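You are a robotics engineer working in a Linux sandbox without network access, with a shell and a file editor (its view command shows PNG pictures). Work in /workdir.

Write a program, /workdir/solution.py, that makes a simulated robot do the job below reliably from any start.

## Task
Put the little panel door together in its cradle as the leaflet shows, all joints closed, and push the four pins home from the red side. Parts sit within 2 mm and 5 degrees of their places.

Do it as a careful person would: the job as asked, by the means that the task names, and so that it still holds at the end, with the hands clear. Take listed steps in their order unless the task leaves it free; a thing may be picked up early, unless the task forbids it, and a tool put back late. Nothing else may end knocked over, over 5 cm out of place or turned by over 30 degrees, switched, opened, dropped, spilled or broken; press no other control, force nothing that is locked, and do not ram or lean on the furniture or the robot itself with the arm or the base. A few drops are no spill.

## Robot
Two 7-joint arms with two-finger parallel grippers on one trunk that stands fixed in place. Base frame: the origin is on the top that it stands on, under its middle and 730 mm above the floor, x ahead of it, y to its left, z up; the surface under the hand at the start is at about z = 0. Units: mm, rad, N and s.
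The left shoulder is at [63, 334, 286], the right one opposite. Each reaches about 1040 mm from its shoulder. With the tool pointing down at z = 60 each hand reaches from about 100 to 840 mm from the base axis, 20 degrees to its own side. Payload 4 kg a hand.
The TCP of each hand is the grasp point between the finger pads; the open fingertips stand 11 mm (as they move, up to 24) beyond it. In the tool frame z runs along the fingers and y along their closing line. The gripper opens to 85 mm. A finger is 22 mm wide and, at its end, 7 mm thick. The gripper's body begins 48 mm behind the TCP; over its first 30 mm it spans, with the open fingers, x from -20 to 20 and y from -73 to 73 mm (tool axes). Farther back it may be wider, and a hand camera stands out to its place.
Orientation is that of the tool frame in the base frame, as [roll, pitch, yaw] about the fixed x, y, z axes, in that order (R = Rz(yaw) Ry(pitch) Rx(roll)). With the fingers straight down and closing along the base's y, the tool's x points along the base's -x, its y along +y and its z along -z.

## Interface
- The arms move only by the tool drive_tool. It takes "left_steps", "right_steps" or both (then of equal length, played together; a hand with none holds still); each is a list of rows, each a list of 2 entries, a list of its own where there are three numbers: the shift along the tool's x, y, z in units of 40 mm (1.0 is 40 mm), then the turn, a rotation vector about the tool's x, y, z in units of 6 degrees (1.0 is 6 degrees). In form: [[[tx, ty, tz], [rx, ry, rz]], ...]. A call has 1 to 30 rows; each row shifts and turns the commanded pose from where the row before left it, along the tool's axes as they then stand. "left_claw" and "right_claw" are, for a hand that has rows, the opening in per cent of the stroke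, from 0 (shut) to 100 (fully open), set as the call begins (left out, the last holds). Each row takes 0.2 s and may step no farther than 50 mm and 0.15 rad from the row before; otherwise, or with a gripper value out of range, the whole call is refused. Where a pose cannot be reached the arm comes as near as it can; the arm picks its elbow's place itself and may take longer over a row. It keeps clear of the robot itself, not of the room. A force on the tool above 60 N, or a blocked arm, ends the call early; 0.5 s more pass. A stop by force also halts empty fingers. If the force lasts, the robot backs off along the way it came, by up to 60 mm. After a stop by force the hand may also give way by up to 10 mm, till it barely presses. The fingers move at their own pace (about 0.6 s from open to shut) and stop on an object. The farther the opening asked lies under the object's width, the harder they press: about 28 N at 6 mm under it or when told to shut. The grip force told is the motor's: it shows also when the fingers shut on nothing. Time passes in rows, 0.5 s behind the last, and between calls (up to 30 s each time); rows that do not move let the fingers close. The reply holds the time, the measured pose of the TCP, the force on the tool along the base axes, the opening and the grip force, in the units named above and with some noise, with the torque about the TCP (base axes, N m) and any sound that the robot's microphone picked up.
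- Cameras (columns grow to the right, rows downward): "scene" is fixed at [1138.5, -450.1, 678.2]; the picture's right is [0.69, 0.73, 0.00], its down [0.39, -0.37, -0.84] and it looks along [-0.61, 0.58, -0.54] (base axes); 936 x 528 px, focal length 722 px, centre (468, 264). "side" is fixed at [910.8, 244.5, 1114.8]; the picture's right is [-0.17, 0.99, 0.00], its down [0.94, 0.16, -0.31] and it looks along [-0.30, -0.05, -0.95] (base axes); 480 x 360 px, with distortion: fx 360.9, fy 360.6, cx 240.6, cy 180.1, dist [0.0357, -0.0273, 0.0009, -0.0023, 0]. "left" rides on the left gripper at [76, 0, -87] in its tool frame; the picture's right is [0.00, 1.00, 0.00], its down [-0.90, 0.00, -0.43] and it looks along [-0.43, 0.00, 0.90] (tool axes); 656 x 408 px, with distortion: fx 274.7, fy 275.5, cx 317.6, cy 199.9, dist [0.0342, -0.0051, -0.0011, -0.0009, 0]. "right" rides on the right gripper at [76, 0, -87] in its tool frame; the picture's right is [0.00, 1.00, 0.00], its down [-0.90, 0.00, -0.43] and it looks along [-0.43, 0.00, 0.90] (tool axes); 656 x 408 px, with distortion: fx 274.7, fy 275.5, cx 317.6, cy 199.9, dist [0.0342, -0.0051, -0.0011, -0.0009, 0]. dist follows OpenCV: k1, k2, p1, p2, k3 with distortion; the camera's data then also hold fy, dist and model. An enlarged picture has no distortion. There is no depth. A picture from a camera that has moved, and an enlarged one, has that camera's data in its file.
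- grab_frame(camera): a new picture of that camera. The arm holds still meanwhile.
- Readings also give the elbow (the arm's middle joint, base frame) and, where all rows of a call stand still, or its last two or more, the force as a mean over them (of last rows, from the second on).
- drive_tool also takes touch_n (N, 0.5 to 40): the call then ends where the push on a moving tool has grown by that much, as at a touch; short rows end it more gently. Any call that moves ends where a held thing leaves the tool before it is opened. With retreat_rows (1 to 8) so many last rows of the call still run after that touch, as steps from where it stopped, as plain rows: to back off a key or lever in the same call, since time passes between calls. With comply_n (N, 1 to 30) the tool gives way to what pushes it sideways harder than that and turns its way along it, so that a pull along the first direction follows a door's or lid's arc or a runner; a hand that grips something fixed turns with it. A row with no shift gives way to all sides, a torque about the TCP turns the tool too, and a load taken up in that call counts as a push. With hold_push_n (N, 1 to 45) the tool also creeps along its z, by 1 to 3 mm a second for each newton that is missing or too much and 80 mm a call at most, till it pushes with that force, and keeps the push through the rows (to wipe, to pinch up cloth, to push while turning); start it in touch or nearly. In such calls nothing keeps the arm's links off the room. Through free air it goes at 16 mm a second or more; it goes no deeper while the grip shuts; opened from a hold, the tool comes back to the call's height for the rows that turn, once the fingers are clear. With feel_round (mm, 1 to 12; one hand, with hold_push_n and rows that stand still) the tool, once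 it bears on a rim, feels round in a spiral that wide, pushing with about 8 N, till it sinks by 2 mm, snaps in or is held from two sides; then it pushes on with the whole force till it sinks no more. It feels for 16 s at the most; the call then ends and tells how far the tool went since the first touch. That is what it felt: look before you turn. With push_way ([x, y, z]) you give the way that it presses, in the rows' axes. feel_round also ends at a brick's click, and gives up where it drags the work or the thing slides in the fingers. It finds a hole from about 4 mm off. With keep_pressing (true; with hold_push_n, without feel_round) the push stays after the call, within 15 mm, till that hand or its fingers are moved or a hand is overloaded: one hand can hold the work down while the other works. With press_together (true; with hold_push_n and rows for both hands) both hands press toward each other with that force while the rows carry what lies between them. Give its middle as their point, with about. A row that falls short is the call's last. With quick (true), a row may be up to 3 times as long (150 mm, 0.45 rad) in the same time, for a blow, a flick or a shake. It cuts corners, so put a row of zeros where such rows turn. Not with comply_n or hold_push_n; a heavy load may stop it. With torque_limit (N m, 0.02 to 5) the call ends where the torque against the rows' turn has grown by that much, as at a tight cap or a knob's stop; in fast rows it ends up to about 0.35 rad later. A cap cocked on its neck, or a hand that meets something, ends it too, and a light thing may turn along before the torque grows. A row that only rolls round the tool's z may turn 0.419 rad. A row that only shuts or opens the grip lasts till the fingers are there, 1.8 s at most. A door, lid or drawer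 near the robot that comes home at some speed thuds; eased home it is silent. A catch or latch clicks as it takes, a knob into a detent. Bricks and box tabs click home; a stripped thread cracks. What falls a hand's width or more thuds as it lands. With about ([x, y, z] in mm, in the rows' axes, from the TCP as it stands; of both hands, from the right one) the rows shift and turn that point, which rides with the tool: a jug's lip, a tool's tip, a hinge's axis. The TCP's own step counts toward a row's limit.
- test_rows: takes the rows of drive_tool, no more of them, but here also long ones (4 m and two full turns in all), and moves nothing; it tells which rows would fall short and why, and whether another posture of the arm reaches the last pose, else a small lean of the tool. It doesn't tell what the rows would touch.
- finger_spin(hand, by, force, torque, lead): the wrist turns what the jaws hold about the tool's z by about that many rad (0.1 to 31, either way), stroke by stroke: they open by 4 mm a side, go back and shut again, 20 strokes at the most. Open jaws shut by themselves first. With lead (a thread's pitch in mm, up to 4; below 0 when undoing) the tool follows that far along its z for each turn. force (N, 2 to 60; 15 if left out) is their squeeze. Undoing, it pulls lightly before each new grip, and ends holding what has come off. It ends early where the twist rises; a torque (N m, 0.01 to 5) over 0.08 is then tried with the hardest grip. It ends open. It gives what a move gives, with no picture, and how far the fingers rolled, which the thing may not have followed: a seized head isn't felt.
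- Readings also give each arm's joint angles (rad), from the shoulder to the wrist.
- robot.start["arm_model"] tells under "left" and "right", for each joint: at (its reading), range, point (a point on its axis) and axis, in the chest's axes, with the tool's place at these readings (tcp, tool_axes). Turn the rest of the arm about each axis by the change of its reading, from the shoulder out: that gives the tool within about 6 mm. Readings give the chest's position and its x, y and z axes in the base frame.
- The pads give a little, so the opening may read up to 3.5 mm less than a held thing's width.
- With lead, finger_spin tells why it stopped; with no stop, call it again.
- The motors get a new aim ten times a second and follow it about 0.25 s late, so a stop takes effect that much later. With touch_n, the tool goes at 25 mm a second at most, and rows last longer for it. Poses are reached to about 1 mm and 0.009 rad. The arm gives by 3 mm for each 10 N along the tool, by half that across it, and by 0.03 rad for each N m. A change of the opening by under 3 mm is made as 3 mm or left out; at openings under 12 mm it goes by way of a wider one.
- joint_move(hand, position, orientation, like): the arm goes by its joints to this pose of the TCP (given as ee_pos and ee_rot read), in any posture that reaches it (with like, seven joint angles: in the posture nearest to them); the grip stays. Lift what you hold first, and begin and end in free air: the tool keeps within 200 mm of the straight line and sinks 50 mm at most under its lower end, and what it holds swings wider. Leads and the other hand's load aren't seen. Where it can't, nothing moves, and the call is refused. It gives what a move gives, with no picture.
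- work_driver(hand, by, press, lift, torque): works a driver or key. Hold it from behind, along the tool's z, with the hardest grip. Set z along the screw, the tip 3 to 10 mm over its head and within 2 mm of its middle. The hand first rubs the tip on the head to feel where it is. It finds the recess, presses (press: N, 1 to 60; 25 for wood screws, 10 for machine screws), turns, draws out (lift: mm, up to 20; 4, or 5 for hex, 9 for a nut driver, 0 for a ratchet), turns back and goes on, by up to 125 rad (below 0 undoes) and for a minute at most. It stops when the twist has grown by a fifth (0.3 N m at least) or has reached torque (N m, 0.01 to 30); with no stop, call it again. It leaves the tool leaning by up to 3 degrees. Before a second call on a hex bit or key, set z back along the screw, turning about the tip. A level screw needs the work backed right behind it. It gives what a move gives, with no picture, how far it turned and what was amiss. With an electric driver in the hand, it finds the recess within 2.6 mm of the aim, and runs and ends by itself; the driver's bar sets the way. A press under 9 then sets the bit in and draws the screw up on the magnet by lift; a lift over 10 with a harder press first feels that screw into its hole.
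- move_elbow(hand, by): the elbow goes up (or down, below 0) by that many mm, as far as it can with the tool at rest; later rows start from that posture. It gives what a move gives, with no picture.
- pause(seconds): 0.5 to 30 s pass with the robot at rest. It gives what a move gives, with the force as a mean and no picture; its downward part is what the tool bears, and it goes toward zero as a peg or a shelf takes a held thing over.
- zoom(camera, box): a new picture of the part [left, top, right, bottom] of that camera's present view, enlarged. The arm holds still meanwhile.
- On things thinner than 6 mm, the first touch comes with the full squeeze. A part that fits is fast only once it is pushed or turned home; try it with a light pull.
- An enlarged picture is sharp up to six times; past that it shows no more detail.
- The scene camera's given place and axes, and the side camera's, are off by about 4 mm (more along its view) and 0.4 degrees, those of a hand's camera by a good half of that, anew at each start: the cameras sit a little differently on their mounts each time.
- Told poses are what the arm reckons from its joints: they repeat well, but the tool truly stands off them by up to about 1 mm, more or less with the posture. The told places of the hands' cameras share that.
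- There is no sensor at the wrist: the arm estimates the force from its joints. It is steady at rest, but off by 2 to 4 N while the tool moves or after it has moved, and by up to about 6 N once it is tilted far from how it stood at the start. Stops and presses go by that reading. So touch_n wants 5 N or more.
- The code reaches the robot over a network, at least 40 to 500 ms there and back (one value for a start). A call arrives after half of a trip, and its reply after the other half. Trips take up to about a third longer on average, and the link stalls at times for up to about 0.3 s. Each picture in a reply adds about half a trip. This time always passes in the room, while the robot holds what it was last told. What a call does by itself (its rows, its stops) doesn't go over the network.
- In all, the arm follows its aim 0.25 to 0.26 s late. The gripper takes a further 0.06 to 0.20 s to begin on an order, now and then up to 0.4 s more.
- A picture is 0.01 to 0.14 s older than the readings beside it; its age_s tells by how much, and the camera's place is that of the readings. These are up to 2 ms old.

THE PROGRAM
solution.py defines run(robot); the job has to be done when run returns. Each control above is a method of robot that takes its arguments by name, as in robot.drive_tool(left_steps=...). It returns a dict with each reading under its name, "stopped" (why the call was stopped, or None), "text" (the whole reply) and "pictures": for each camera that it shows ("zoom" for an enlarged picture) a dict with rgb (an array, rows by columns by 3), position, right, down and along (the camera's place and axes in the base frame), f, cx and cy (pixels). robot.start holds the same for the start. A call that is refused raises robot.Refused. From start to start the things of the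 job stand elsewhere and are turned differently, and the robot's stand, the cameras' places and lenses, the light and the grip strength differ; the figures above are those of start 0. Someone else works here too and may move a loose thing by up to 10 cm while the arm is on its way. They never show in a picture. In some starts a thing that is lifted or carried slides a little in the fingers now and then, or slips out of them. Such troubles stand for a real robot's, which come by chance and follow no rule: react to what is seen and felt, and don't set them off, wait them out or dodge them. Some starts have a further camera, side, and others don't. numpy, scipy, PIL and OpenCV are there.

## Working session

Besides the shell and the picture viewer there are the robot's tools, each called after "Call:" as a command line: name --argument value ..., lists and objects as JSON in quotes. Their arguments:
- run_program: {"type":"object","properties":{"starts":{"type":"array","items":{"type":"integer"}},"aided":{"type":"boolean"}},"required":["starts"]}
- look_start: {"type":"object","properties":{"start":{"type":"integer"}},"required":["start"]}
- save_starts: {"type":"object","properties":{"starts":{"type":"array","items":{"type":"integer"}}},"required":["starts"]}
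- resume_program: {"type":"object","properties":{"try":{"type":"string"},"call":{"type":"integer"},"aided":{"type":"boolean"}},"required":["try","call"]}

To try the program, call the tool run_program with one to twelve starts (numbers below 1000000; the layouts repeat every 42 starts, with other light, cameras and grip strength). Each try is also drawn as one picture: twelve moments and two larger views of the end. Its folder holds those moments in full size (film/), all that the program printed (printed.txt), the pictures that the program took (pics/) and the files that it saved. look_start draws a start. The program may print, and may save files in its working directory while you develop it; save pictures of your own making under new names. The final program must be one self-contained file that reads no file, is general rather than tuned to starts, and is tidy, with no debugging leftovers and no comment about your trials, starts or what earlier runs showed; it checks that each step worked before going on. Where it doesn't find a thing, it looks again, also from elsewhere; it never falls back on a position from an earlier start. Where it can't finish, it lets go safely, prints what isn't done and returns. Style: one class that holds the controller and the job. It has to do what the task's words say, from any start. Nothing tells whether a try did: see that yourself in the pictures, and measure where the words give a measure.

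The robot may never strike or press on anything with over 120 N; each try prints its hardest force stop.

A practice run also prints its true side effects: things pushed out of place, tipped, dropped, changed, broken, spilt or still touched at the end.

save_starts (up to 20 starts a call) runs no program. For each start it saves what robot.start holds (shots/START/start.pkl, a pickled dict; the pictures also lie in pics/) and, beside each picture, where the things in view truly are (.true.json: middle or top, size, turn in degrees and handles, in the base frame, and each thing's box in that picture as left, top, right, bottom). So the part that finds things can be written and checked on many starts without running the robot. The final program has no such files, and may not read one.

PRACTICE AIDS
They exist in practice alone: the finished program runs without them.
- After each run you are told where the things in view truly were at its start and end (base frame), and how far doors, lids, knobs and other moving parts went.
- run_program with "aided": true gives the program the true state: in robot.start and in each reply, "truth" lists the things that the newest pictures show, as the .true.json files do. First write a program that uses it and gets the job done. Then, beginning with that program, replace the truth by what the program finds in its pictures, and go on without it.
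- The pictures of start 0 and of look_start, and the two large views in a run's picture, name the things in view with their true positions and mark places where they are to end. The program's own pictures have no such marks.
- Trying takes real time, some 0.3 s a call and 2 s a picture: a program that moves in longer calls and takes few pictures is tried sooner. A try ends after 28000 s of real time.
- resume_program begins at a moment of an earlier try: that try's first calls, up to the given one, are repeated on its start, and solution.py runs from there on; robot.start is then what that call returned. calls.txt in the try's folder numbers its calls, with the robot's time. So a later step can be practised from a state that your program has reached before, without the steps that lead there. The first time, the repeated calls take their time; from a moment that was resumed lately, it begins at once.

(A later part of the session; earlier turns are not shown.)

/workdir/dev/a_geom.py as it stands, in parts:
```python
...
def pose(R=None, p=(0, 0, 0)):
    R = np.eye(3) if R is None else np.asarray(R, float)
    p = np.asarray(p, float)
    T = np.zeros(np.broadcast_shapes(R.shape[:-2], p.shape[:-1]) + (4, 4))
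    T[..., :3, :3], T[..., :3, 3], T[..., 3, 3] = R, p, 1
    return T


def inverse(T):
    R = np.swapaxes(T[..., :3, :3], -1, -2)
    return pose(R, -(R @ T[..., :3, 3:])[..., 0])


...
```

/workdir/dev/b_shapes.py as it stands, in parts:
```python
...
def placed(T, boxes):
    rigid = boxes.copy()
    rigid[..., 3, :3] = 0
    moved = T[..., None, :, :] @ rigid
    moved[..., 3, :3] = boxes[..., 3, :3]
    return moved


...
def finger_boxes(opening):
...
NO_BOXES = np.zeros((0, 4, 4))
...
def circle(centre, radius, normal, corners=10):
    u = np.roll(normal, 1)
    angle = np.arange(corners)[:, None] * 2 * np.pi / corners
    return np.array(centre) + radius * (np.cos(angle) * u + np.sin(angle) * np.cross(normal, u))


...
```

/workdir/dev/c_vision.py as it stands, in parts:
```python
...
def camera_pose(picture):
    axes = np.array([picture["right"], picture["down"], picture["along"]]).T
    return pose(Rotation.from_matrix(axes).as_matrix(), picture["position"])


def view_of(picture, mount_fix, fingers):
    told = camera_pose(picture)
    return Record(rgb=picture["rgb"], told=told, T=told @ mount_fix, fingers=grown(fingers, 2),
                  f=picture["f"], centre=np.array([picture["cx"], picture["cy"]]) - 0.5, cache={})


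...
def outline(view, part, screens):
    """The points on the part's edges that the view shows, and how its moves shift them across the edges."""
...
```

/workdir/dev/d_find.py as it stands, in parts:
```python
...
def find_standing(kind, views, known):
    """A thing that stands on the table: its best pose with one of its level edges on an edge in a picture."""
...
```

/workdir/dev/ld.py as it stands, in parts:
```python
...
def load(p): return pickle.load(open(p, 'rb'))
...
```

```bash
cd /workdir && sed -n 300,600p dev/h_job.py; cat dev/y_debug.py dev/z_run.py dev/ld.py dev/sm.sh
```

```text
    def scoop(self, panel, plan):
        """Picks up a panel that lies too flat for a grasp; tells whether it is in the hand."""
        hand, (path, slope, roll, bite), before = plan.hand, plan.way, panel.T
        log("SCOOP", hand, plan.cost, path[0, :3, 3], path[0, :3, 2], path[-1, :3, 3], path[-1, :3, 2], slope / DEG, bite)
        self.use(hand)
        self.set_opening(hand, SCOOP_OPENING)
        start = scooping(*plan.way)[0]
        if not (self.travel(hand, start @ pose(p=-BACK * Z), plan.q) and self.look_again(hand, panel, 0.45)):
            return False
        short = (panel.T @ inverse(before) @ path[0] - path[0])[:3, 3] @ path[0, :3, 2]
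        start = shifted(start, min(short, 0) * path[0, :3, 2])
        self.move(hand, start @ pose(p=-10 * Z), 15)
        bite += 4.5 - self.advance(hand, start @ pose(p=6 * Z), 1, 5)
        tools = scooping(path, slope, roll, bite)
        log("  bite", bite, short, self.force(hand))
        spy(self, "scoop", panel.T[:3, 3], 110)
        self.drive(hand, tools[:25], touch_n=20)
        log("  third", self.reading["stopped"], self.force(hand))
        spy(self, "scoop", panel.T[:3, 3], 110)
        self.drive(hand, tools[25:], touch_n=20)
        spy(self, "scoop", panel.T[:3, 3], 110)
        self.set_opening(hand, 0)
        in_tool = pose(p=((inverse(start) @ panel.T)[0, 3], 0, 42))
        self.held[hand] = Record(part=panel, in_tool=in_tool, width=13.8)
        log("  scooped", self.opening(hand), self.reading["stopped"], in_tool[:3, 3])
        if not self.gripping(hand):
            self.release(hand)
            return False
        self.move(hand, shifted(self.tool(hand), 70 * Z), 12)
        return True

    # ------------------------------------------------------------ fitting

    def line_up(self, hand, place, short, offset=0 * X):
        """The tool's pose that holds its part that far short of the place."""
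        stop = self.stop_at(place)
        return self.tool_for(hand, shifted(stop.T, short * unit(stop.out) + self.cradle.T[:3, :3] @ offset))

    def check_hold(self, hand, place):
        """Measures the door and the part in the hand; tells whether the part can go in as it is held."""
        part = self.held[hand].part
        views = self.sight(hand, part, place, self.slides(hand, 4, 12))
        if not views:
            self.find_door(hand)
            return False
        if family(part.kind) == "rail":
            best, lead = identify(part, views, self.screens(part))
            log("  identity", best.kind, apart(best.T, part.T)[1], lead)
            if lead > 1.2 and (best.kind != part.kind or part.kind == "end rail" and apart(best.T, part.T)[1] > 1):
                vars(part).update(vars(best))
                self.held[hand].in_tool = inverse(self.tool(hand)) @ part.T
                return False
        room = clearance(placed(self.line_up(hand, place, 0), hand_boxes(self.opening(hand) + 5)),
                         self.obstacles(hand))
        log("  room", room)
        return part.share > 0.35 and room > -2.5

    def push_home(self, hand, place, offset):
        """One try at lowering the held part into its place; tells whether it is in."""
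        part = self.held[hand].part
        for short, pace, checked in ((place.depth - 10, 1.2, place.yields), (6, 4, False), (-7, 1, True)):
            left = self.advance(hand, self.line_up(hand, place, short, offset * (short > 6)), pace, 12)
            if not self.gripping(hand) or left > 3 and short > 6:
                return False
            if checked:
                seen = self.sight(hand, part, place, self.slides(hand, 1.5, 5))
                log("  misfit", short, self.misfit(part, place, max(short, 0)))
                if not seen or self.misfit(part, place, max(short, 0)) > 5.5:
                    return False
        return True

    def wiggle(self, hand):
        """Circles a little in the plane of the door, so that a pin that has caught finds its way."""
        angle = np.arange(1, 19)[:, None] * 45 * DEG
        circles = np.minimum(0.9 + 0.1 * angle, 14.2 - angle) * (np.cos(angle) * self.cradle.T[:3, 0] + np.sin(angle) * Z)
        self.drive(hand, shifted(self.tool(hand), circles), touch_n=10)

    def push_pin(self, hand, place, offset):
        """One try at pushing the held pin in, by strokes that the door can follow if it binds; tells whether it is in."""
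        deep, before = 0.0, -STROKE
        while before + 3 < deep < place.depth - 3 and self.gripping(hand):
            aim = min(deep + STROKE, place.depth + 2.5)
            self.advance(hand, self.line_up(hand, place, place.depth - aim, offset), 1.2, 7)
            before, deep = deep, self.depth_in(hand, place)
            if deep < min(aim, place.depth) - 3:
                self.wiggle(hand)
                deep = self.depth_in(hand, place)
        return max(before, deep) > 7.5

    def face_place(self, hand, place):
        """Takes the camera to where it sees the place from the red side; tells whether it could."""
        self.use(hand)
        toward = self.cradle.T[:3, :3] @ (0.6 * np.sign(place.T[0, 3]), -0.45 if place.kind == "pin" else -1, 1)
        return self.face(hand, self.stop_at(place).T[:3, 3], 200 + SHAPES[place.kind].radius, toward)

    def seated(self, hand, place, part, limits):
        """Checks with the empty hand that the part sits home, by a limit for the first look and one for a second."""
        place.part, axes = part, self.stop_at(place).T[:3, :3]
        freedoms = [freedom(1.5, 1 / DEG / part.shape.radius), freedom((0.8, 0.8, 8), 1.5 / DEG / part.shape.radius, axes),
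                    freedom(6, 4 / DEG / part.shape.radius)]
        for second_look, limit in enumerate(limits):
            if second_look and not self.face_place(hand, place):
                break
            part.T, part.share = self.stop_at(place).T, 0.0
            if not self.sight(hand, part, place, freedoms):
                self.find_door(hand)
            log("RESULT", place.name, part.share, self.misfit(part, place), self.offsets(part, place), truths(self))
            if part.share > DOUBTFUL and self.misfit(part, place) < limit:
                part.T = self.stop_at(place).T
                return True
        return False

    def press(self, part, place):
        """Gives a pin that stands proud one stroke with the tips of the shut fingers; returns the hand that did."""
        stop, proud = self.stop_at(place), self.offsets(part, place)[0].mean()
        self.least_room = ROOMS[0]
        best = min((self.access(hand, part, stop, Record(table=PRESSES, total=PRESSES.cost)) for hand in HANDS),
                   key=lambda access: access.total.min())
        hand, tool, out = best.hand, best.tool[best.total.argmin()], unit(stop.out)
        log("PRESS", place.name, hand, proud, best.total, tool[:3, 2])
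        if not np.isfinite(best.total.min()):
            raise Stuck("there is no way to press the " + place.name + " home")
        self.use(hand)
        self.set_opening(hand, 0)
        if self.travel(hand, shifted(tool, stop.out), best.q[best.total.argmin()]):
            self.move(hand, shifted(tool, (proud + 4) * out), 15)
            self.settle(hand, shifted(tool, (proud + 4) * out))
            self.advance(hand, shifted(tool, (max(proud, 3) - STROKE) * out), 1, 9)
            spy(self, "press")
            self.move(hand, shifted(tool, stop.out), 10)
        else:
            self.failed[hand].append(tool)
        return hand

    def secure(self, hand, place, part):
        """Tells whether the part is home, after pressing it if it is a pin; else it counts as loose or lost."""
        strokes = 0
        while not self.seated(hand, place, part, (1.3, 2.0) if part.kind != "pin" else (0.7, 0.7 + 0.3 * min(strokes, 3))):
            place.part = None
            if part.share < DOUBTFUL:
                self.forget(part)
                return False
            if part.kind != "pin" or self.offsets(part, place)[1].max() > 6:
                part.out = self.stop_at(place).out
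                return False
            if (strokes := strokes + 1) > 5:
                raise Stuck("the " + place.name + " does not go home")
            hand = self.press(part, place)
        return True

    def insert(self, leg):
        """Lines the part up with its place and pushes it home, feeling to either side where it does not go in."""
        hand, part, place = leg.hand, leg.part, leg.put.place
        if not self.check_hold(hand, place):
            return False
        for aside in (0, 0, 1.1, -1.1, 2.2, -2.2):
            self.advance(hand, self.line_up(hand, place, place.depth + 4), 5, 10)
            if not (self.gripping(hand) and self.sight(hand, part, place, self.slides(hand, 1.2, 5))):
                break
            offset = aside * np.cross(place.out, X)
            self.settle(hand, self.line_up(hand, place, place.depth + 4, offset))
            if (self.push_pin if part.kind == "pin" else self.push_home)(hand, place, offset):
                self.release(hand)
                return self.secure(hand, place, part)
            log("RETRY", place.name)
            spy(self, place.name)
            if not self.gripping(hand):
                break
            self.withdraw(hand, place, 10)
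        if self.holding(hand):
            self.withdraw(hand, place, HOVER)
        return False

    def withdraw(self, hand, place, clear):
        """Draws the held part straight out till it is that far clear of its way in."""
        stop = self.stop_at(place)
        out = unit(stop.out)
        way = place.depth + clear - (self.held[hand].part.T - stop.T)[:3, 3] @ out
        self.move(hand, shifted(self.tool(hand), max(way, 0) * out), 5)

    # ------------------------------------------------------------ the job

    def carry_out(self, leg):
        """Does one leg; tells whether it went as planned."""
        hand, put = leg.hand, leg.put
        if not (self.held[hand] or self.take(leg)):
            return False
        if not (self.travel(hand, shifted(put.tool, put.out), put.q) and self.gripping(hand)):
            return False
        return put.aloft or (self.insert(leg) if put.place else self.set_down(leg))

    def recover(self, leg):
        """After a leg that went wrong: finds the part again if it has moved or slipped in the hand."""
        part, place = leg.part, leg.put.place
        last_seen = part.T[:3, 3]
        for hand in HANDS:
            if self.held[hand] and not self.gripping(hand):
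                log("SLIPPED", part.kind, part.T[:3, 3], self.opening(hand))
                self.put_down(hand)
                if place and self.misfit(part, place) < place.depth + HOVER + 10:
                    self.secure(hand, place, part)
                else:
                    self.forget(part)
        if among(part, self.things):
            self.failed[leg.hand] += [leg.put.tool if self.held[leg.hand] else leg.take.tool]
        else:
            self.search(last_seen, [family(part.kind)])

    def fill(self, step):
        """Fills the places of one step."""
        tries, self.reviewed = 6 + 4 * len(step), False
        while places := [place for place in step if not place.part]:
            if (tries := tries - 1) < 0:
                raise Stuck("the " + places[0].name + " does not go in")
            legs = self.plan(places) or self.make_room(places)
            log("PLAN", places[0].name, [(l.hand, l.put.place and l.put.place.name, np.array(l.terms), l.width, l.take.tool[:3, 2], l.put.tool[:3, 2]) for l in legs], self.least_room, self.reading["time"])
            failed = next((leg for leg in legs if not self.carry_out(leg)), None)
            if failed:
                log("FAILED", failed.part.kind)
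                self.recover(failed)
            checkpoint(self, places[0].name)

    def make_room(self, places):
        """Where no plan is open: puts down what is held, moves a part that is in the way, or looks at the parts anew."""
        for hand in HANDS:
            if self.held[hand]:
                self.put_down(hand)
                return []
        name = family(places[0].kind)
        wanted = [part for part in self.loose_parts() if any(place.kind == part.kind for place in places)]
        wanted.sort(key=lambda part: -part.T[2, 3])
        for part, other in product(wanted, self.loose_parts()):
            if other is not part and other.kind != "panel" and apart(part.T, other.T)[0] < 250:
                self.forget(other)
                freed = any(np.isfinite(take.cost).any() for take in self.takes(part))
                self.things.append(other)
                if freed and (legs := self.plan_aside(other, self.takes(other))):
                    return legs
        if wanted and name == "panel" and np.isfinite((plan := self.plan_scoop(wanted[0])).cost):
            if self.scoop(wanted[0], plan):
                return []
        elif wanted and self.reviewed:
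            self.drag(wanted[0])
        self.reviewed = True
        near = (wanted or [self.boards[name in ("rail", "panel")]])[0].T[:3, 3]
        self.things = [t for t in self.things if family(t.kind) != name or not among(t, self.loose_parts())]
        if not self.search(near, [name]):
            raise Stuck("cannot find the " + places[0].name)
        return []

    def check_pins(self):
        """Looks at each pin once more; tells whether all sit home."""
        hand, places = self.nearer_hand(self.cradle.T[:3, 3]), self.steps[-2] + self.steps[-1]
        return all([self.secure(hand, place, place.part) for place in places if self.face_place(hand, place)])

    def assemble(self):
        for _ in range(3):
            for step in self.steps:
                self.fill(step)
            if self.check_pins():
                return
        raise Stuck("the pins do not stay home")

    def finish(self):
        """Puts down what the hands still hold and takes them clear."""
        for hand in HANDS:
            if self.held[hand]:
                self.put_down(hand)
        for hand in HANDS:
            self.park(hand)

    def run(self):
        try:
            if not self.things:
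                self.survey()
                checkpoint(self, "survey")
            self.assemble()
            print("The door is assembled and pinned.")
        except (Stuck, self.robot.Refused) as trouble:
            print(f"Stopped: {trouble}. Not done:",
                  ", ".join(place.name for step in self.steps for place in step if not place.part))
        self.finish()


import pickle as _pk, os as _os, time as _tm
np.set_printoptions(precision=2, suppress=True, linewidth=200, legacy="1.25")
_KEPT, _CALLS, _N, _LIMIT = {}, [0], [0], [1100]
def _fmt(a):
    if isinstance(a, (float, np.floating)): return "%.2f" % a
    if isinstance(a, (list, tuple)): return "(" + " ".join(map(_fmt, a)) + ")"
    if isinstance(a, np.ndarray) and a.shape == (6,): return _fmt(a[:3]) + _fmt(a[3:] / DEG)
    if isinstance(a, np.ndarray) and a.ndim == 1: return "[" + " ".join("%.1f" % v for v in a) + "]"
    return str(a)
def log(*a):
    with open("log.txt", "a") as f: f.write("%d " % _CALLS[0] + " ".join(map(_fmt, a)) + "\n")
def _strip(x):
    if isinstance(x, Record) and hasattr(x, "rgb"): return Record(**{**vars(x), "cache": {}})
    if isinstance(x, (list, tuple)): return type(x)(map(_strip, x))
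    return x
def keep(key, x):
    _N[0] += 1
    _pk.dump(_strip(x), open("%s_%03d.pkl" % (key, _CALLS[0]), "wb"))
def picture(tag, v, things):
    im = v.rgb.copy()
    for t in things:
        line = outline(v, t, boxes_of([o for o in things if o is not t]))
        for u in line.uv: cv2.circle(im, tuple(np.round(u * 8).astype(int)), 7, (0, 255, 255) if t.kind in GRASPS else (60, 60, 255), -1, cv2.LINE_AA, 3)
    cv2.imwrite("o_%03d_%s.jpg" % (_CALLS[0], tag), im[..., ::-1])
def spy(job, tag, centre=None, radius=170):
    p = job.scene; C = camera_pose(p)
    c = apply(inverse(C), apply(job.cradle.T, (0, 0, 130)) if centre is None else centre)
    m = p["f"] * c[:2] / c[2] + (p["cx"], p["cy"]); h = p["f"] * radius / c[2] * np.array((1.5, 1))
    size = np.array(p["rgb"].shape[1::-1]); h = np.minimum(h, size / 2); m = np.clip(m, h, size - h)
    cv2.imwrite("s_%03d_%s.jpg" % (_CALLS[0], tag.replace(" ", "_")), job.robot.zoom(camera="scene", box=list(np.r_[m - h, m + h]))["pictures"]["zoom"]["rgb"][..., ::-1])
def checkpoint(job, name):
    log("CHECKPOINT", name, job.reading["time"])
    _pk.dump({k: _strip(v) for k, v in vars(job).items() if k != "robot"} | {"reading": {k: v for k, v in job.reading.items() if k != "pictures"}}, open("ck_%d.pkl" % _CALLS[0], "wb"))
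_TRUTH = []
def truths(job):
    rows = [(family(t["name"]), np.array(t.get("centre", t.get("top")), float), t.get("tilt"), t.get("yaw")) for t in _TRUTH]
    c = [r for r in rows if r[0] == "cradle"]
    if not c: return ""
    F = inverse(pose(job.cradle.T[:3, :3], c[0][1] - 32 * Z))
    return " ".join("%s%s/%s" % (n[:2], np.round(apply(F, p)).astype(int).tolist(), t) for n, p, t, _ in rows if n != "cradle" and np.linalg.norm(apply(F, p)[:2] / (150, 70)) < 1.2).replace(", ", ",")
_JOB, _TOLD = [], set()
def _watch():
    job = _JOB[0]
    if not job.things or not job.placed_parts() and job.missing(): return
    for t in _TRUTH:
        fam, c = family(t["name"]), np.array(t.get("centre", t.get("top")))
        if fam in ("stile", "rail", "pin", "panel", "cradle"):
            d = min([np.linalg.norm((o.T[:3, 3] - c) * (1, 1, fam != "cradle")) for o in job.things if family(o.kind) == fam] + [999])
            if d > 7 and (fam, *c) not in _TOLD and not any(h and family(h.part.kind) == fam for h in job.held.values()):
                _TOLD.add((fam, *c)); log("TRUTH-OFF", t["name"], c, t.get("yaw"), t.get("tilt"), d)
class _Counted:
    def __init__(s, robot): s._r = robot; s.start = robot.start; s.Refused = robot.Refused
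    def __getattr__(s, n):
        f = getattr(s._r, n)
        def call(**k):
            _CALLS[0] += 1
            if _CALLS[0] > _LIMIT[0]: raise SystemExit("too many calls")
            try: r = f(**k)
            except s.Refused as e:
                log("REFUSED", n, e); raise
            if r.get("truth"):
                _TRUTH[:] = r["truth"]; _watch()
            if r.get("stopped") and "touch_n" not in k: log("STOPPED", n, r["stopped"])
            return r
        return call
def make_job(robot):
    robot = _Counted(robot)
    if robot.start["time"] > 0:
        path = [l for l in open("/workdir/resume.txt").read().split() if "_start%s/" % _os.getcwd().split("start")[-1] in l][-1]
        path, _, budget = path.partition(":")
        job = DoorJob.__new__(DoorJob); vars(job).update(_pk.load(open(path, "rb"))); job.robot = robot; job.reading = robot.start
        _CALLS[0] = int(path.split("_")[-1][:-4])
        _LIMIT[0] = _CALLS[0] + int(budget or 130)
        for t in job.things: t.shape = SHAPES[t.kind]
        job.fence_in(next(t for t in job.things if t.kind == "leaflet"))
        _JOB.append(job)
        return job, True
    job = DoorJob(robot); job.scene = robot.start["pictures"]["scene"]
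    _JOB.append(job)
    return job, False
def run(robot):
    job, resumed = make_job(robot)
    job.run()
    job.look("left", job.cradle.T[:3, 3] + 120 * Z, 200, 400); log("END", job.reading["time"], truths(job)); job.park("left"); spy(job, "end")
import sys, pickle
sys.path.insert(0, '/workdir')
from solution import *
import solution
def load(p): return pickle.load(open(p, 'rb'))
solution.log=lambda *a: print(*map(solution._fmt,a)); log=solution.log
def job_at(path,start=None):
    import re
    s=int(re.search(r'start(\d+)',path)[1]); ck=load(path)
    j=DoorJob(Record(start=load(f'/workdir/shots/{s%42 if start is None else start}/start.pkl')))
    steps=j.steps
    vars(j).update(ck)
    for t in j.things: t.shape=SHAPES[t.kind]
    return j
def show(legs):
    return [(l.hand,l.part.kind,l.put.place and l.put.place.name,np.array(l.terms),l.width,l.take.tool[:3,2],l.put.tool[:3,2]) for l in legs or []]
#!/bin/bash
# summary of a batch: sm.sh RUNNUMBER
for d in /workdir/runs/$1_start*; do echo "== $(basename $d) $(tail -1 $d/printed.txt | cut -c1-150)"; grep -E "${2:-FAILED|SLIPPED|RETRY|TRUTH-OFF|STOPPED|gone|search|door found|PRESS|DRAG}" $d/log.txt | cut -c1-${3:-130} | head -${4:-14}; done
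```

```bash
cd /workdir && cat runs/028_start10/log.txt | head -30; ls runs/028_start10 runs/028_start10/pics; echo; for s in 5 7 8 11 12 13 14 15 16 17 22; do echo "== $s"; grep -E "^[0-9]+ (cradle|leaflet|rail board|stile board) " runs/028_start$s/log.txt | tr '\n' ';'; echo; done
```

```text
9 cradle left 0.80 14.53
9 leaflet left 0.53 7.25
9 rail board left 0.67 9.11
14 stile board right 0.63 5.67
21 stile board left None -inf
28 stile board right 0.44 6.29
runs/028_start10:
calls.txt
film
film.png
log.txt
pics
printed.txt
solution.py

runs/028_start10/pics:
000_left.json
000_left.png
000_right.json
000_right.png
000_scene.json
000_scene.png
000_side.json
000_side.png
006_zoom.json
006_zoom.png
009_zoom.json
009_zoom.png
012_zoom.json
012_zoom.png
016_zoom.json
016_zoom.png
019_zoom.json
019_zoom.png
023_zoom.json
023_zoom.png
025_zoom.json
025_zoom.png
028_zoom.json
028_zoom.png
032_zoom.json
032_zoom.png
035_zoom.json
035_zoom.png
038_zoom.json
038_zoom.png

== 5
9 cradle left 0.81 14.96;9 leaflet left 0.62 9.04;9 rail board left 0.79 15.11;14 stile board right 0.69 6.51;
== 7
9 cradle left 0.80 14.01;9 leaflet left 0.69 8.72;9 rail board left 0.71 11.74;14 stile board right 0.81 9.37;
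== 8
9 cradle left 0.82 13.35;9 leaflet left 0.70 10.02;9 rail board left 0.70 9.56;14 stile board right 0.79 9.69;
== 11
9 cradle left 0.82 16.91;9 leaflet left 0.65 8.15;9 rail board left 0.68 10.75;14 stile board right 0.74 7.76;
== 12
9 cradle left 0.78 10.32;9 leaflet left 0.67 11.84;9 rail board left 0.72 9.43;14 stile board right 0.77 9.03;
== 13
9 cradle left 0.80 12.52;9 leaflet left 0.60 8.35;9 rail board left 0.67 9.09;14 stile board right 0.68 6.24;
== 14
9 cradle left 0.77 14.94;9 leaflet left 0.60 7.77;9 rail board left 0.65 8.73;14 stile board right 0.81 9.44;
== 15
9 cradle left 0.71 12.95;9 leaflet left 0.67 9.90;9 rail board left 0.58 7.27;14 stile board right 0.71 6.28;
== 16
10 cradle left 0.84 15.66;10 leaflet left 0.72 9.51;10 rail board left 0.73 10.73;15 stile board right 0.80 8.86;
== 17
9 cradle left 0.75 11.97;9 leaflet left 0.52 5.63;9 rail board left 0.67 8.77;14 stile board right 0.75 7.86;
== 22
9 cradle left 0.74 14.36;9 leaflet left 0.56 6.17;9 rail board left 0.69 10.42;14 stile board right 0.80 8.44;
```

```bash
cd /workdir && grep -vE "advance|  door|  scene|  part|misfit|  depth|room" runs/028_start11/log.txt | cut -c1-170 | head -120
```

```text
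9 cradle left 0.82 16.91
9 leaflet left 0.65 8.15
9 rail board left 0.68 10.75
14 stile board right 0.74 7.76
20 calibrated right (0.86 0.47) [0.2 0.9 4.5]
32 found stile [558.7 -63.3 28.2] 0.82 1073.28 0.84
32 identify stile [558.7 -63.3 28.2] [-0.0 0.0 1.0] 1.85 6
32 found stile [554.9 -133.2 28.1] 0.87 536.72 0.78
32 identify stile [554.9 -133.2 28.1] [0.0 -0.0 -1.0] 1.85 6
32 found pin [528.1 -15.2 27.4] 0.78 98.38 0.86
32 found pin [726.4 -112.2 8.1] 0.76 95.90 0.62
32 found pin [453.0 -12.1 27.4] 0.80 63.05 0.81
32 search right [553.6 -148.2 0.0] Counter({'rail': 3, 'panel': 2, 'pin': 1})
43 search right [557.2 -303.5 1.5] Counter({'rail': 3, 'panel': 2, 'pin': 1})
49 search right [362.9 -121.5 1.1] Counter({'rail': 3, 'panel': 2, 'pin': 1})
56 search right [742.8 -112.7 1.1] Counter({'rail': 3, 'panel': 2, 'pin': 1})
61 search left [548.6 69.3 0.7] Counter({'rail': 3, 'panel': 2, 'pin': 1})
74 calibrated left (0.87 0.55) [-0.3 -1.5 -2.5]
86 panel 0.67 491.58 0.74
86 panel 0.70 539.48 0.85
86 found panel [547.7 518.5 78.9] 0.67 491.58 0.74
86 found panel [640.5 436.9 79.3] 0.70 539.48 0.85
86 found end rail [397.0 500.2 18.6] 0.81 442.42 0.85
86 identify centre rail [397.0 500.2 18.6] [0.1 -1.0 -0.0] 0.00 0
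88 identify end rail [397.4 501.0 19.1] [0.1 -1.0 -0.0] 0.92 1
91 identify end rail [397.8 500.5 18.7] [0.1 -1.0 0.0] 1.85 2
91 found end rail [538.3 591.5 80.3] 0.80 398.94 0.89
91 identify centre rail [538.3 591.5 80.3] [-0.1 0.3 -1.0] 0.00 0
94 identify end rail [538.4 591.5 80.6] [-0.1 0.3 -1.0] 0.15 1
96 identify end rail [538.3 591.3 81.0] [-0.1 0.3 -1.0] 0.92 2
99 identify end rail [538.4 591.3 80.7] [-0.1 0.3 -1.0] 0.92 3
102 identify end rail [538.3 591.4 80.6] [-0.1 0.3 -1.0] 1.85 4
102 found centre rail [608.2 551.7 19.0] 0.82 400.71 0.78
102 identify centre rail [608.2 551.7 19.0] [0.4 0.9 0.0] 0.00 0
105 identify centre rail [608.5 552.3 19.0] [0.4 0.9 0.0] 0.49 1
108 identify centre rail [608.5 552.1 19.0] [0.4 0.9 -0.0] 0.76 2
111 identify centre rail [608.5 552.2 18.9] [0.4 0.9 -0.0] 1.01 3
114 identify centre rail [608.5 552.0 18.9] [0.4 0.9 -0.0] 1.20 4
114 CHECKPOINT survey 258.90
114 PLAN bottom stile ((left bottom stile [1.8 0.0 2.8] 18 [0.0 -0.0 -1.0] [0.0 -0.0 -1.0])) 0.80 258.90
119 hover stile [-0.4 0.8 0.3][0.1 0.0 -0.1] 0.94 225.13 0.87
122 hover stile [-0.1 -0.1 0.6][-0.1 0.1 0.0] 0.95 219.51 0.85
127 closed [0.1 0.6 -0.1][-0.0 -0.1 -0.1] 17.90 [0.4 -0.7 0.6]
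146 TRUTH-OFF drawbore pin [336.0 -59.0 7.0] 162.00 90 127.70
147 RESULT bottom stile 0.89 0.17 ([0.2 0.0] [0.4 0.3]) st[0,0,57]/0
147 CHECKPOINT bottom stile 312.30
147 PLAN centre rail ((left first end rail [0.0 0.0 0.0] 36.00 [0.1 -0.2 -1.0] [0.1 -0.5 -0.9])) 0.80 312.30
151 hover end rail [-0.1 0.1 0.0][-0.1 0.2 0.2] 0.83 95.92 0.79
154 hover end rail [-0.1 -0.4 -0.6][-0.6 -0.3 0.4] 0.79 88.25 0.77
159 closed [0.3 0.0 -0.1][-0.1 -0.1 -0.0] 35.90 [-0.2 1.0 0.2]
164   identity end rail 0.00 0.05
180 RESULT first end rail 0.78 0.35 ([0.3 0.3] [0.5 1.9]) st[-1,0,57]/0 ra[-118,0,134]/0
180 CHECKPOINT centre rail 358.40
180 PLAN centre rail ((left second end rail [2.0 1.7 0.5] 36.00 [0.0 -0.5 -0.9] [0.1 -0.9 -0.5])) 0.80 358.40
184 hover end rail [-0.3 -0.3 0.3][-0.2 -0.3 0.1] 0.89 117.23 0.92
187 hover end rail [-0.1 -0.3 0.1][-0.1 -0.0 -0.0] 0.88 112.37 0.90
192 closed [0.3 0.1 0.4][0.1 0.0 0.4] 35.90 [-0.1 -1.6 1.8]
194 REFUSED joint_move it found no way there; nothing moved
194 refused left [-0.9 0.8 0.0 1.7 -0.4 1.2 -0.5] [-0.8 0.5 -0.4 2.1 -0.9 1.2 2.4] [394.1 557.4 91.3] [418.0 236.5 245.8]
198   identity end rail 0.00 0.29
213 RESULT second end rail 0.84 0.18 ([0.2 0.2] [0.3 0.2]) st[0,0,57]/0 ra[117,0,134]/0 ra[-118,0,134]/0
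213 CHECKPOINT centre rail 409.80
213 PLAN centre rail ((left centre rail [1.4 0.7 2.8] 36.00 [-0.1 -0.2 -1.0] [0.1 -1.0 -0.3])) 0.80 409.80
217 hover centre rail [-0.1 0.0 0.4][0.1 -0.1 0.1] 0.93 122.51 0.74
220 hover centre rail [0.0 0.4 0.1][0.1 -0.1 -0.0] 0.89 124.57 0.77
225 closed [0.6 0.2 -0.9][0.3 -0.3 -0.1] 35.90 [-1.7 -0.5 1.8]
230   identity centre rail 0.00 0.97
244 RESULT centre rail 0.84 0.10 ([0.1 0.1] [0.9 0.1]) st[-1,0,57]/0 ra[116,1,134]/0 ra[-1,1,134]/0 ra[-118,1,134]/0
244 CHECKPOINT centre rail 465.60
244 PLAN first panel ((left first panel [0.0 0.0 0.0] 13.80 [-0.0 0.0 -1.0] [0.0 -0.0 -1.0])) 0.80 465.60
248 hover panel [0.2 0.1 -0.3][0.1 0.1 0.1] 0.77 132.15 0.80
251 hover panel [-0.1 0.4 -0.4][-0.0 0.1 -0.0] 0.79 140.46 0.80
256 closed [0.1 -0.2 0.3][-0.1 -0.1 0.1] 14.00 [1.3 -0.1 2.0]
277 RESULT first panel 0.67 0.01 ([-0.0 -0.0] [0.6 0.1]) st[-1,0,57]/0 ra[116,1,134]/0 ra[0,0,134]/0 ra[-117,0,134]/0 pa[-59,1,134]/0
277 CHECKPOINT first panel 516.10
277 PLAN second panel ((left second panel [0.0 0.0 0.0] 13.80 [0.0 -0.0 -1.0] [-0.0 -0.0 -1.0])) 0.80 516.10
280 hover panel [0.1 0.3 -0.4][0.0 0.2 -0.0] 0.78 131.20 0.65
283 hover panel [0.1 0.3 -0.5][0.0 -0.0 -0.0] 0.80 140.76 0.75
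288 closed [0.2 0.5 -0.1][0.4 0.1 0.1] 14.00 [0.5 -0.1 0.2]
308 RESULT second panel 0.66 0.14 ([0.1 0.1] [0.4 0.1]) st[-1,0,57]/0 ra[117,1,134]/0 ra[0,1,134]/0 ra[-118,0,134]/0 pa[59,1,134]/0 pa[-59,1,134]/0
308 CHECKPOINT second panel 567.90
308 PLAN top stile ((left top stile [0.0 0.0 0.7] 18 [0.0 -0.0 -1.0] [-0.0 -0.0 -1.0])) 0.80 567.90
311 hover stile [-0.1 0.9 0.5][-0.0 -0.0 -0.1] 0.93 72.40 0.87
314 hover stile [0.4 0.2 0.6][-0.0 -0.1 -0.0] 0.95 74.24 0.81
319 closed [-0.0 -0.4 0.5][-0.0 -0.1 -0.3] 17.90 [0.7 0.9 0.1]
340 RESULT top stile 0.84 0.23 ([0.1 0.2] [0.2 0.2]) st[-1,0,57]/0 st[0,1,211]/180 ra[117,1,134]/0 ra[0,0,134]/0 ra[-118,1,134]/0 pa[58,1,134]/0 pa[-59,1,134]/0
340 CHECKPOINT top stile 606.20
340 PLAN first lower pin ((left first lower pin [0.6 0.0 0.5] 15 [0.6 0.3 -0.7] [0.1 -0.7 -0.7])) 0.80 606.20
343 hover pin [-0.0 1.0 -0.9][-0.5 -0.1 2.8] 0.83 81.64 0.66
346 hover pin [0.7 0.3 -0.2][-0.3 0.7 -0.5] 0.83 78.28 0.67
351 closed [0.6 0.8 0.4][-0.2 -0.1 -0.1] 14.80 [1.1 3.3 3.1]
378 RESULT first lower pin 0.83 0.05 ([0.0 0.0] [0.3 1.5]) st[-1,0,57]/0 st[0,1,211]/180 pi[-118,-11,63]/92 ra[117,1,134]/0 ra[0,1,134]/0 ra[-117,1,134]/0 pa[59,1,134]/0 
378 CHECKPOINT first lower pin 660.80
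378 PLAN second lower pin ((left second lower pin [0.2 0.0 1.0] 15 [0.3 0.0 -1.0] [0.0 -1.0 -0.2])) 0.80 660.80
382 hover pin [0.2 0.9 -0.3][-0.3 0.0 -0.2] 0.80 78.18 0.78
385 hover pin [-0.0 -0.1 -0.3][-0.0 0.1 0.6] 0.81 77.86 0.71
390 closed [-0.6 0.3 0.5][-0.0 0.3 -0.3] 14.80 [0.1 0.6 2.1]
417 RESULT second lower pin 0.83 0.84 ([0.8 0.8] [0.6 0.7]) st[0,0,57]/0 st[0,1,211]/180 pi[-118,-12,63]/92 pi[117,-11,63]/92 ra[117,1,134]/0 ra[0,1,134]/0 ra[-118,0,134]
420 RESULT second lower pin 0.82 0.41 ([0.4 0.4] [0.1 1.1]) st[0,0,57]/0 st[0,1,211]/180 pi[-118,-11,63]/92 pi[116,-11,63]/92 ra[117,0,134]/0 ra[0,1,134]/0 ra[-118,0,134]
420 CHECKPOINT second lower pin 717.30
420 PLAN first upper pin ((right None [6.0 1.1 0.8] 52 [0.3 0.0 -1.0] [-0.0 -0.0 -1.0]) (left second upper pin [0.3 0.6 0.4] 15 [-0.0 -0.0 -1.0] [-0.0 -0.0 -1.0])) 0.80 7
424 hover pin [-0.1 -0.1 -0.0][0.5 -0.5 0.1] 0.87 83.93 0.62
427 hover pin [-0.3 0.2 0.0][0.5 0.8 0.1] 0.87 80.73 0.70
432 closed [0.6 0.2 -0.7][-0.1 -0.0 -0.2] 52.00 [0.6 -0.6 -1.0]
446 hover pin [-0.7 0.6 -0.2][0.1 0.9 0.3] 0.84 87.23 0.68
449 hover pin [-0.1 0.2 -0.0][0.5 -0.1 -0.1] 0.84 87.60 0.67
454 closed [0.0 -0.1 0.2][-0.2 -0.0 -0.3] 14.30 [0.1 0.9 -0.2]
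473 TRUTH-OFF drawbore pin [423.0 402.0 17.0] -4.00 90 179.32
476 RESULT second upper pin 0.42 0.00 ([0.0 0.0] [0.0 0.0]) st[0,0,57]/0 st[-1,1,211]/180 pi[-118,-12,63]/92 pi[116,-11,63]/92 ra[117,1,134]/0 ra[0,0,134]/0 ra[-118,0,134
480 RESULT second upper pin 0.39 0.00 ([-0.0 -0.0] [0.0 0.0]) st[0,0,57]/0 st[-1,1,211]/180 pi[-118,-12,63]/92 pi[116,-11,63]/92 ra[117,1,134]/0 ra[0,0,134]/0 ra[-118,0,1
480 FAILED pin
480 search left [418.2 229.8 0.0] Counter({'pin': 2})
493 search left [545.4 259.3 0.9] Counter({'pin': 2})
502 search left [359.2 67.4 1.0] Counter({'pin': 2})
508 search left [549.2 71.2 1.0] Counter({'pin': 2})
514 search left [351.7 443.5 0.8] Counter({'pin': 2})
521 found pin [422.0 401.8 17.7] 0.86 76.57 0.53
521 search left [541.6 447.3 0.8] Counter({'pin': 1})
527 search left [735.4 263.1 0.9] Counter({'pin': 1})
535 search right [363.0 -120.6 1.2] Counter({'pin': 1})
```

```bash
cd /workdir && python3 mont.py /tmp/m.png 3 runs/028_start10/pics/000_scene.png runs/028_start10/pics/016_zoom.png runs/028_start10/pics/019_zoom.png runs/028_start10/pics/032_zoom.png runs/028_start10/pics/035_zoom.png runs/028_start10/pics/038_zoom.png; cat mont.py; ls runs/028_start11/*.pkl | head -80 | xargs -n1 basename | tr '\n' ' '
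```

```text
import sys
from PIL import Image, ImageDraw
out=sys.argv[1]; cols=int(sys.argv[2]); fs=sys.argv[3:]
import os; fs=[f for f in fs if os.path.exists(f)]
ims=[Image.open(f).convert('RGB') for f in fs]
w,h=ims[0].size
sc=min(1,1970/(w*cols)); w,h=int(w*sc),int(h*sc)
W=Image.new('RGB',(w*cols,h*((len(ims)+cols-1)//cols)))
for i,(im,f) in enumerate(zip(ims,fs)):
    im=im.resize((w,h)); ImageDraw.Draw(im).text((3,3),f.split('/')[-1],fill=(0,255,255))
    W.paste(im,((i%cols)*w,(i//cols)*h))
W.save(out)
board_032.pkl board_086.pkl ck_114.pkl ck_147.pkl ck_180.pkl ck_213.pkl ck_244.pkl ck_277.pkl ck_308.pkl ck_340.pkl ck_378.pkl ck_420.pkl ck_608.pkl ck_664.pkl depth_367.pkl depth_370.pkl depth_374.pkl depth_407.pkl depth_410.pkl depth_413.pkl depth_469.pkl depth_472.pkl depth_654.pkl depth_657.pkl depth_660.pkl hover_119.pkl hover_122.pkl hover_151.pkl hover_154.pkl hover_184.pkl hover_187.pkl hover_217.pkl hover_220.pkl hover_248.pkl hover_251.pkl hover_280.pkl hover_283.pkl hover_311.pkl hover_314.pkl hover_343.pkl hover_346.pkl hover_382.pkl hover_385.pkl hover_424.pkl hover_427.pkl hover_446.pkl hover_449.pkl hover_613.pkl hover_616.pkl hover_633.pkl hover_636.pkl search_043.pkl search_049.pkl search_056.pkl search_061.pkl search_068.pkl search_493.pkl search_502.pkl search_508.pkl search_514.pkl search_521.pkl search_527.pkl search_535.pkl search_543.pkl search_550.pkl search_558.pkl search_566.pkl search_572.pkl search_578.pkl search_583.pkl search_589.pkl search_596.pkl search_602.pkl search_608.pkl search_675.pkl search_681.pkl search_685.pkl search_691.pkl search_699.pkl search_706.pkl 
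```

View /tmp/m.png

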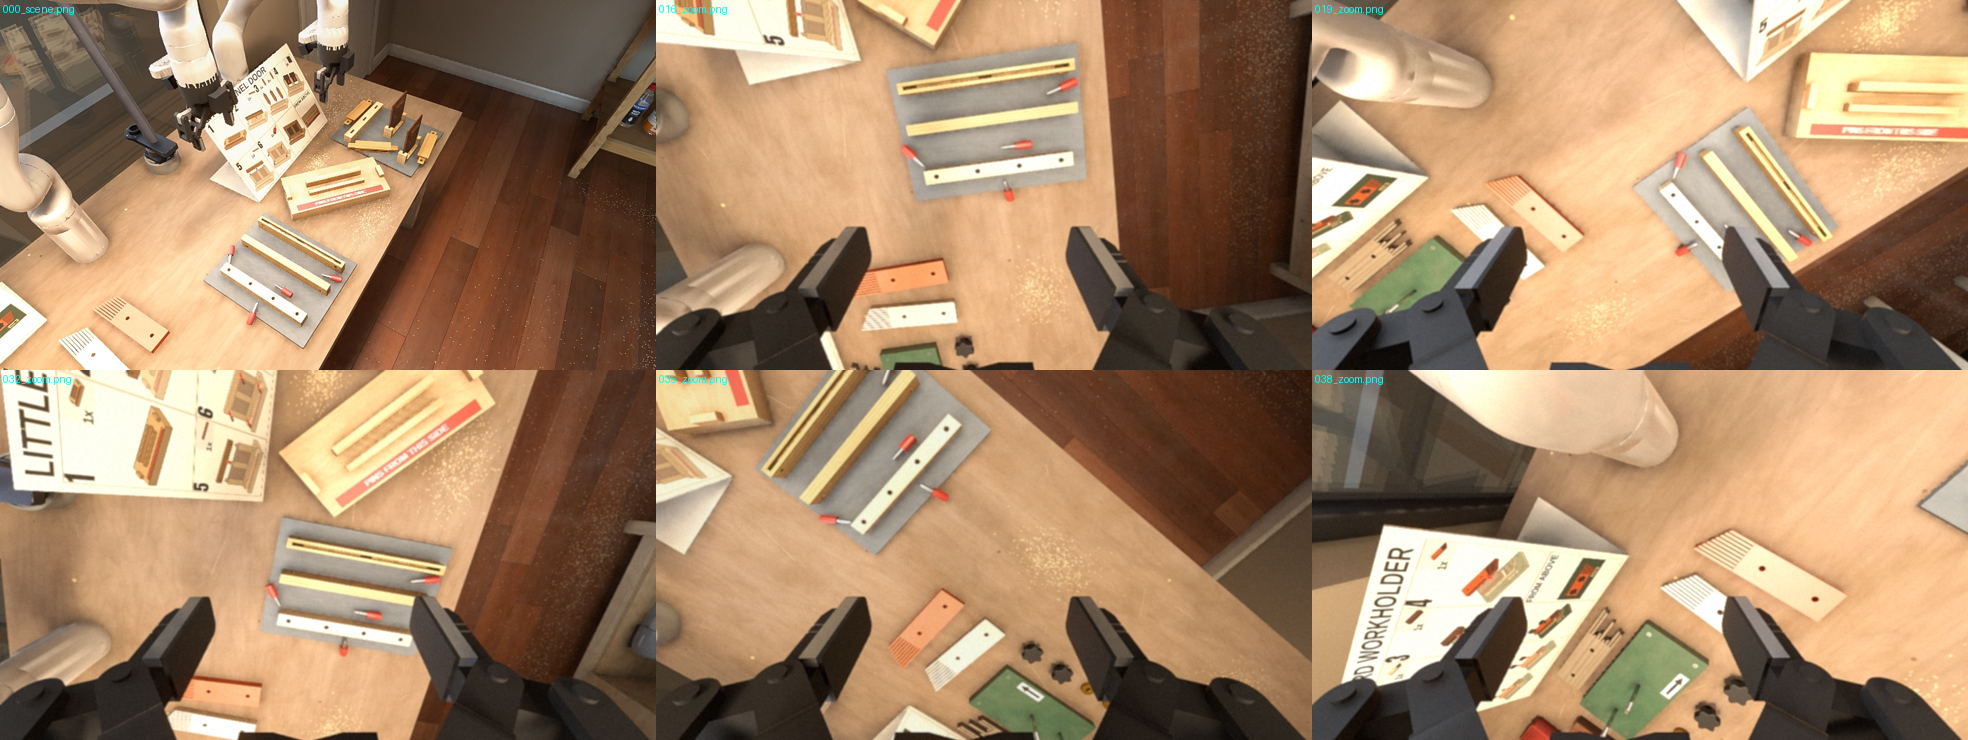

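```bash
cd /workdir && cat runs/028_start10/pics/016_zoom.json; head -20 runs/028_start10/calls.txt | cut -c1-200; ls runs | wc -l; ls runs | tr '\n' ' '; ls shots | tr '\n' ' '
```

```text
{"position": [521.2, -110.3, 500.0], "right": [0.9843, -0.1764, 0.0019], "down": [-0.172, -0.9572, 0.2328], "along": [-0.0393, -0.2295, -0.9725], "f": 282.6, "cx": 318.0, "cy": 201.2, "age_s": 0.139}1 1.4 s drive_tool
2 2.4 s drive_tool
3 6.4 s joint_move
4 11.2 s joint_move
5 11.4 s zoom
6 14.1 s joint_move
7 14.3 s zoom
8 17.0 s joint_move
9 17.2 s zoom
10 23.8 s joint_move
11 27.0 s joint_move
12 27.2 s zoom
13 31.3 s joint_move
14 31.5 s zoom
15 36.1 s joint_move
16 41.3 s joint_move
17 41.5 s zoom
18 44.5 s joint_move
19 44.8 s zoom
20 48.2 s joint_move
66
002_start0 004_start1 005_start3 006_start3 007_start2 007_start9 008_start19 008_start2 008_start3 008_start9 009_start0 009_start1 009_start11 009_start12 009_start14 009_start16 009_start22 009_start6 009_start7 009_start8 010_start3 011_start3 012_start3 013_start3 014_start0 014_start1 014_start14 014_start2 014_start22 014_start6 014_start7 014_start9 015_start22 016_start0 017_start22 018_start10 018_start14 018_start2 018_start22 018_start3 018_start4 018_start5 018_start6 018_start7 018_start8 019_start10 020_start3 021_start3 022_start3 023_start3 024_start3 025_start3 026_start8 027_start5 028_start10 028_start11 028_start12 028_start13 028_start14 028_start15 028_start16 028_start17 028_start22 028_start5 028_start7 028_start8 0 1 10 11 12 13 14 15 16 17 18 19 2 20 21 22 23 24 25 26 27 3 4 5 6 7 8 9 
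```

```bash
cd /workdir && cat > dev/lm.py <<'E'
from ld import *
import json, glob
from PIL import Image
def zviews(run, n=40):
    out=[]
    for f in sorted(glob.glob(run+'/pics/*_zoom.json'))[:n]:
        p=json.load(open(f)); p['rgb']=np.array(Image.open(f[:-4]+'png').convert('RGB'))
        T=camera_pose(p); 
        mount=pose(np.array([(0,1,0),(-.9026,0,-.4305),(-.4305,0,.9026)]).T,(76,0,-87))
        tool=T@inverse(mount)
        v=view_of(p,pose(),placed(tool,finger_boxes(85))); v.name=f[-13:-10]; out.append(v)
    return out
def draw(v,things,name):
    im=v.rgb.copy()
    for t in things:
        line=outline(v,t,NO_BOXES)
        for u in line.uv: cv2.circle(im,tuple(np.round(u*8).astype(int)),7,(0,255,255),-1,cv2.LINE_AA,3)
    cv2.imwrite(name,im[...,::-1])
if __name__=='__main__':
    V=zviews('/workdir/runs/028_start10')
    print([v.name for v in V])
    R=V[3:5]
    b=find_standing('stile board',R,[]); print(b.T[:3,3],b.share,b.amount,b.colour,b.score)
    for i,v in enumerate(R): draw(v,[b],f'/tmp/a{i}.png')
    R=V[3:5]+V[8:11]
    b=find_standing('stile board',R,[]); print(b.T[:3,3],b.share,b.amount,b.colour,b.score)
    for i,v in enumerate(R[1:]): draw(v,[b],f'/tmp/a{i+2}.png')
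E
cd dev && python3 lm.py && cd .. && python3 mont.py /tmp/m.png 3 /tmp/a[0-5].png
```

```text
['006', '009', '012', '016', '019', '023', '025', '028', '032', '035', '038']
[ 548.67 -129.67   -0.06] 0.6288279530152995 276.6173000139736 0.3738811138189501 5.671320942176714
[ 548.59 -131.78   -0.4 ] 0.44152245038892934 644.5577878843998 0.6990652318171998 6.37856824506435
```

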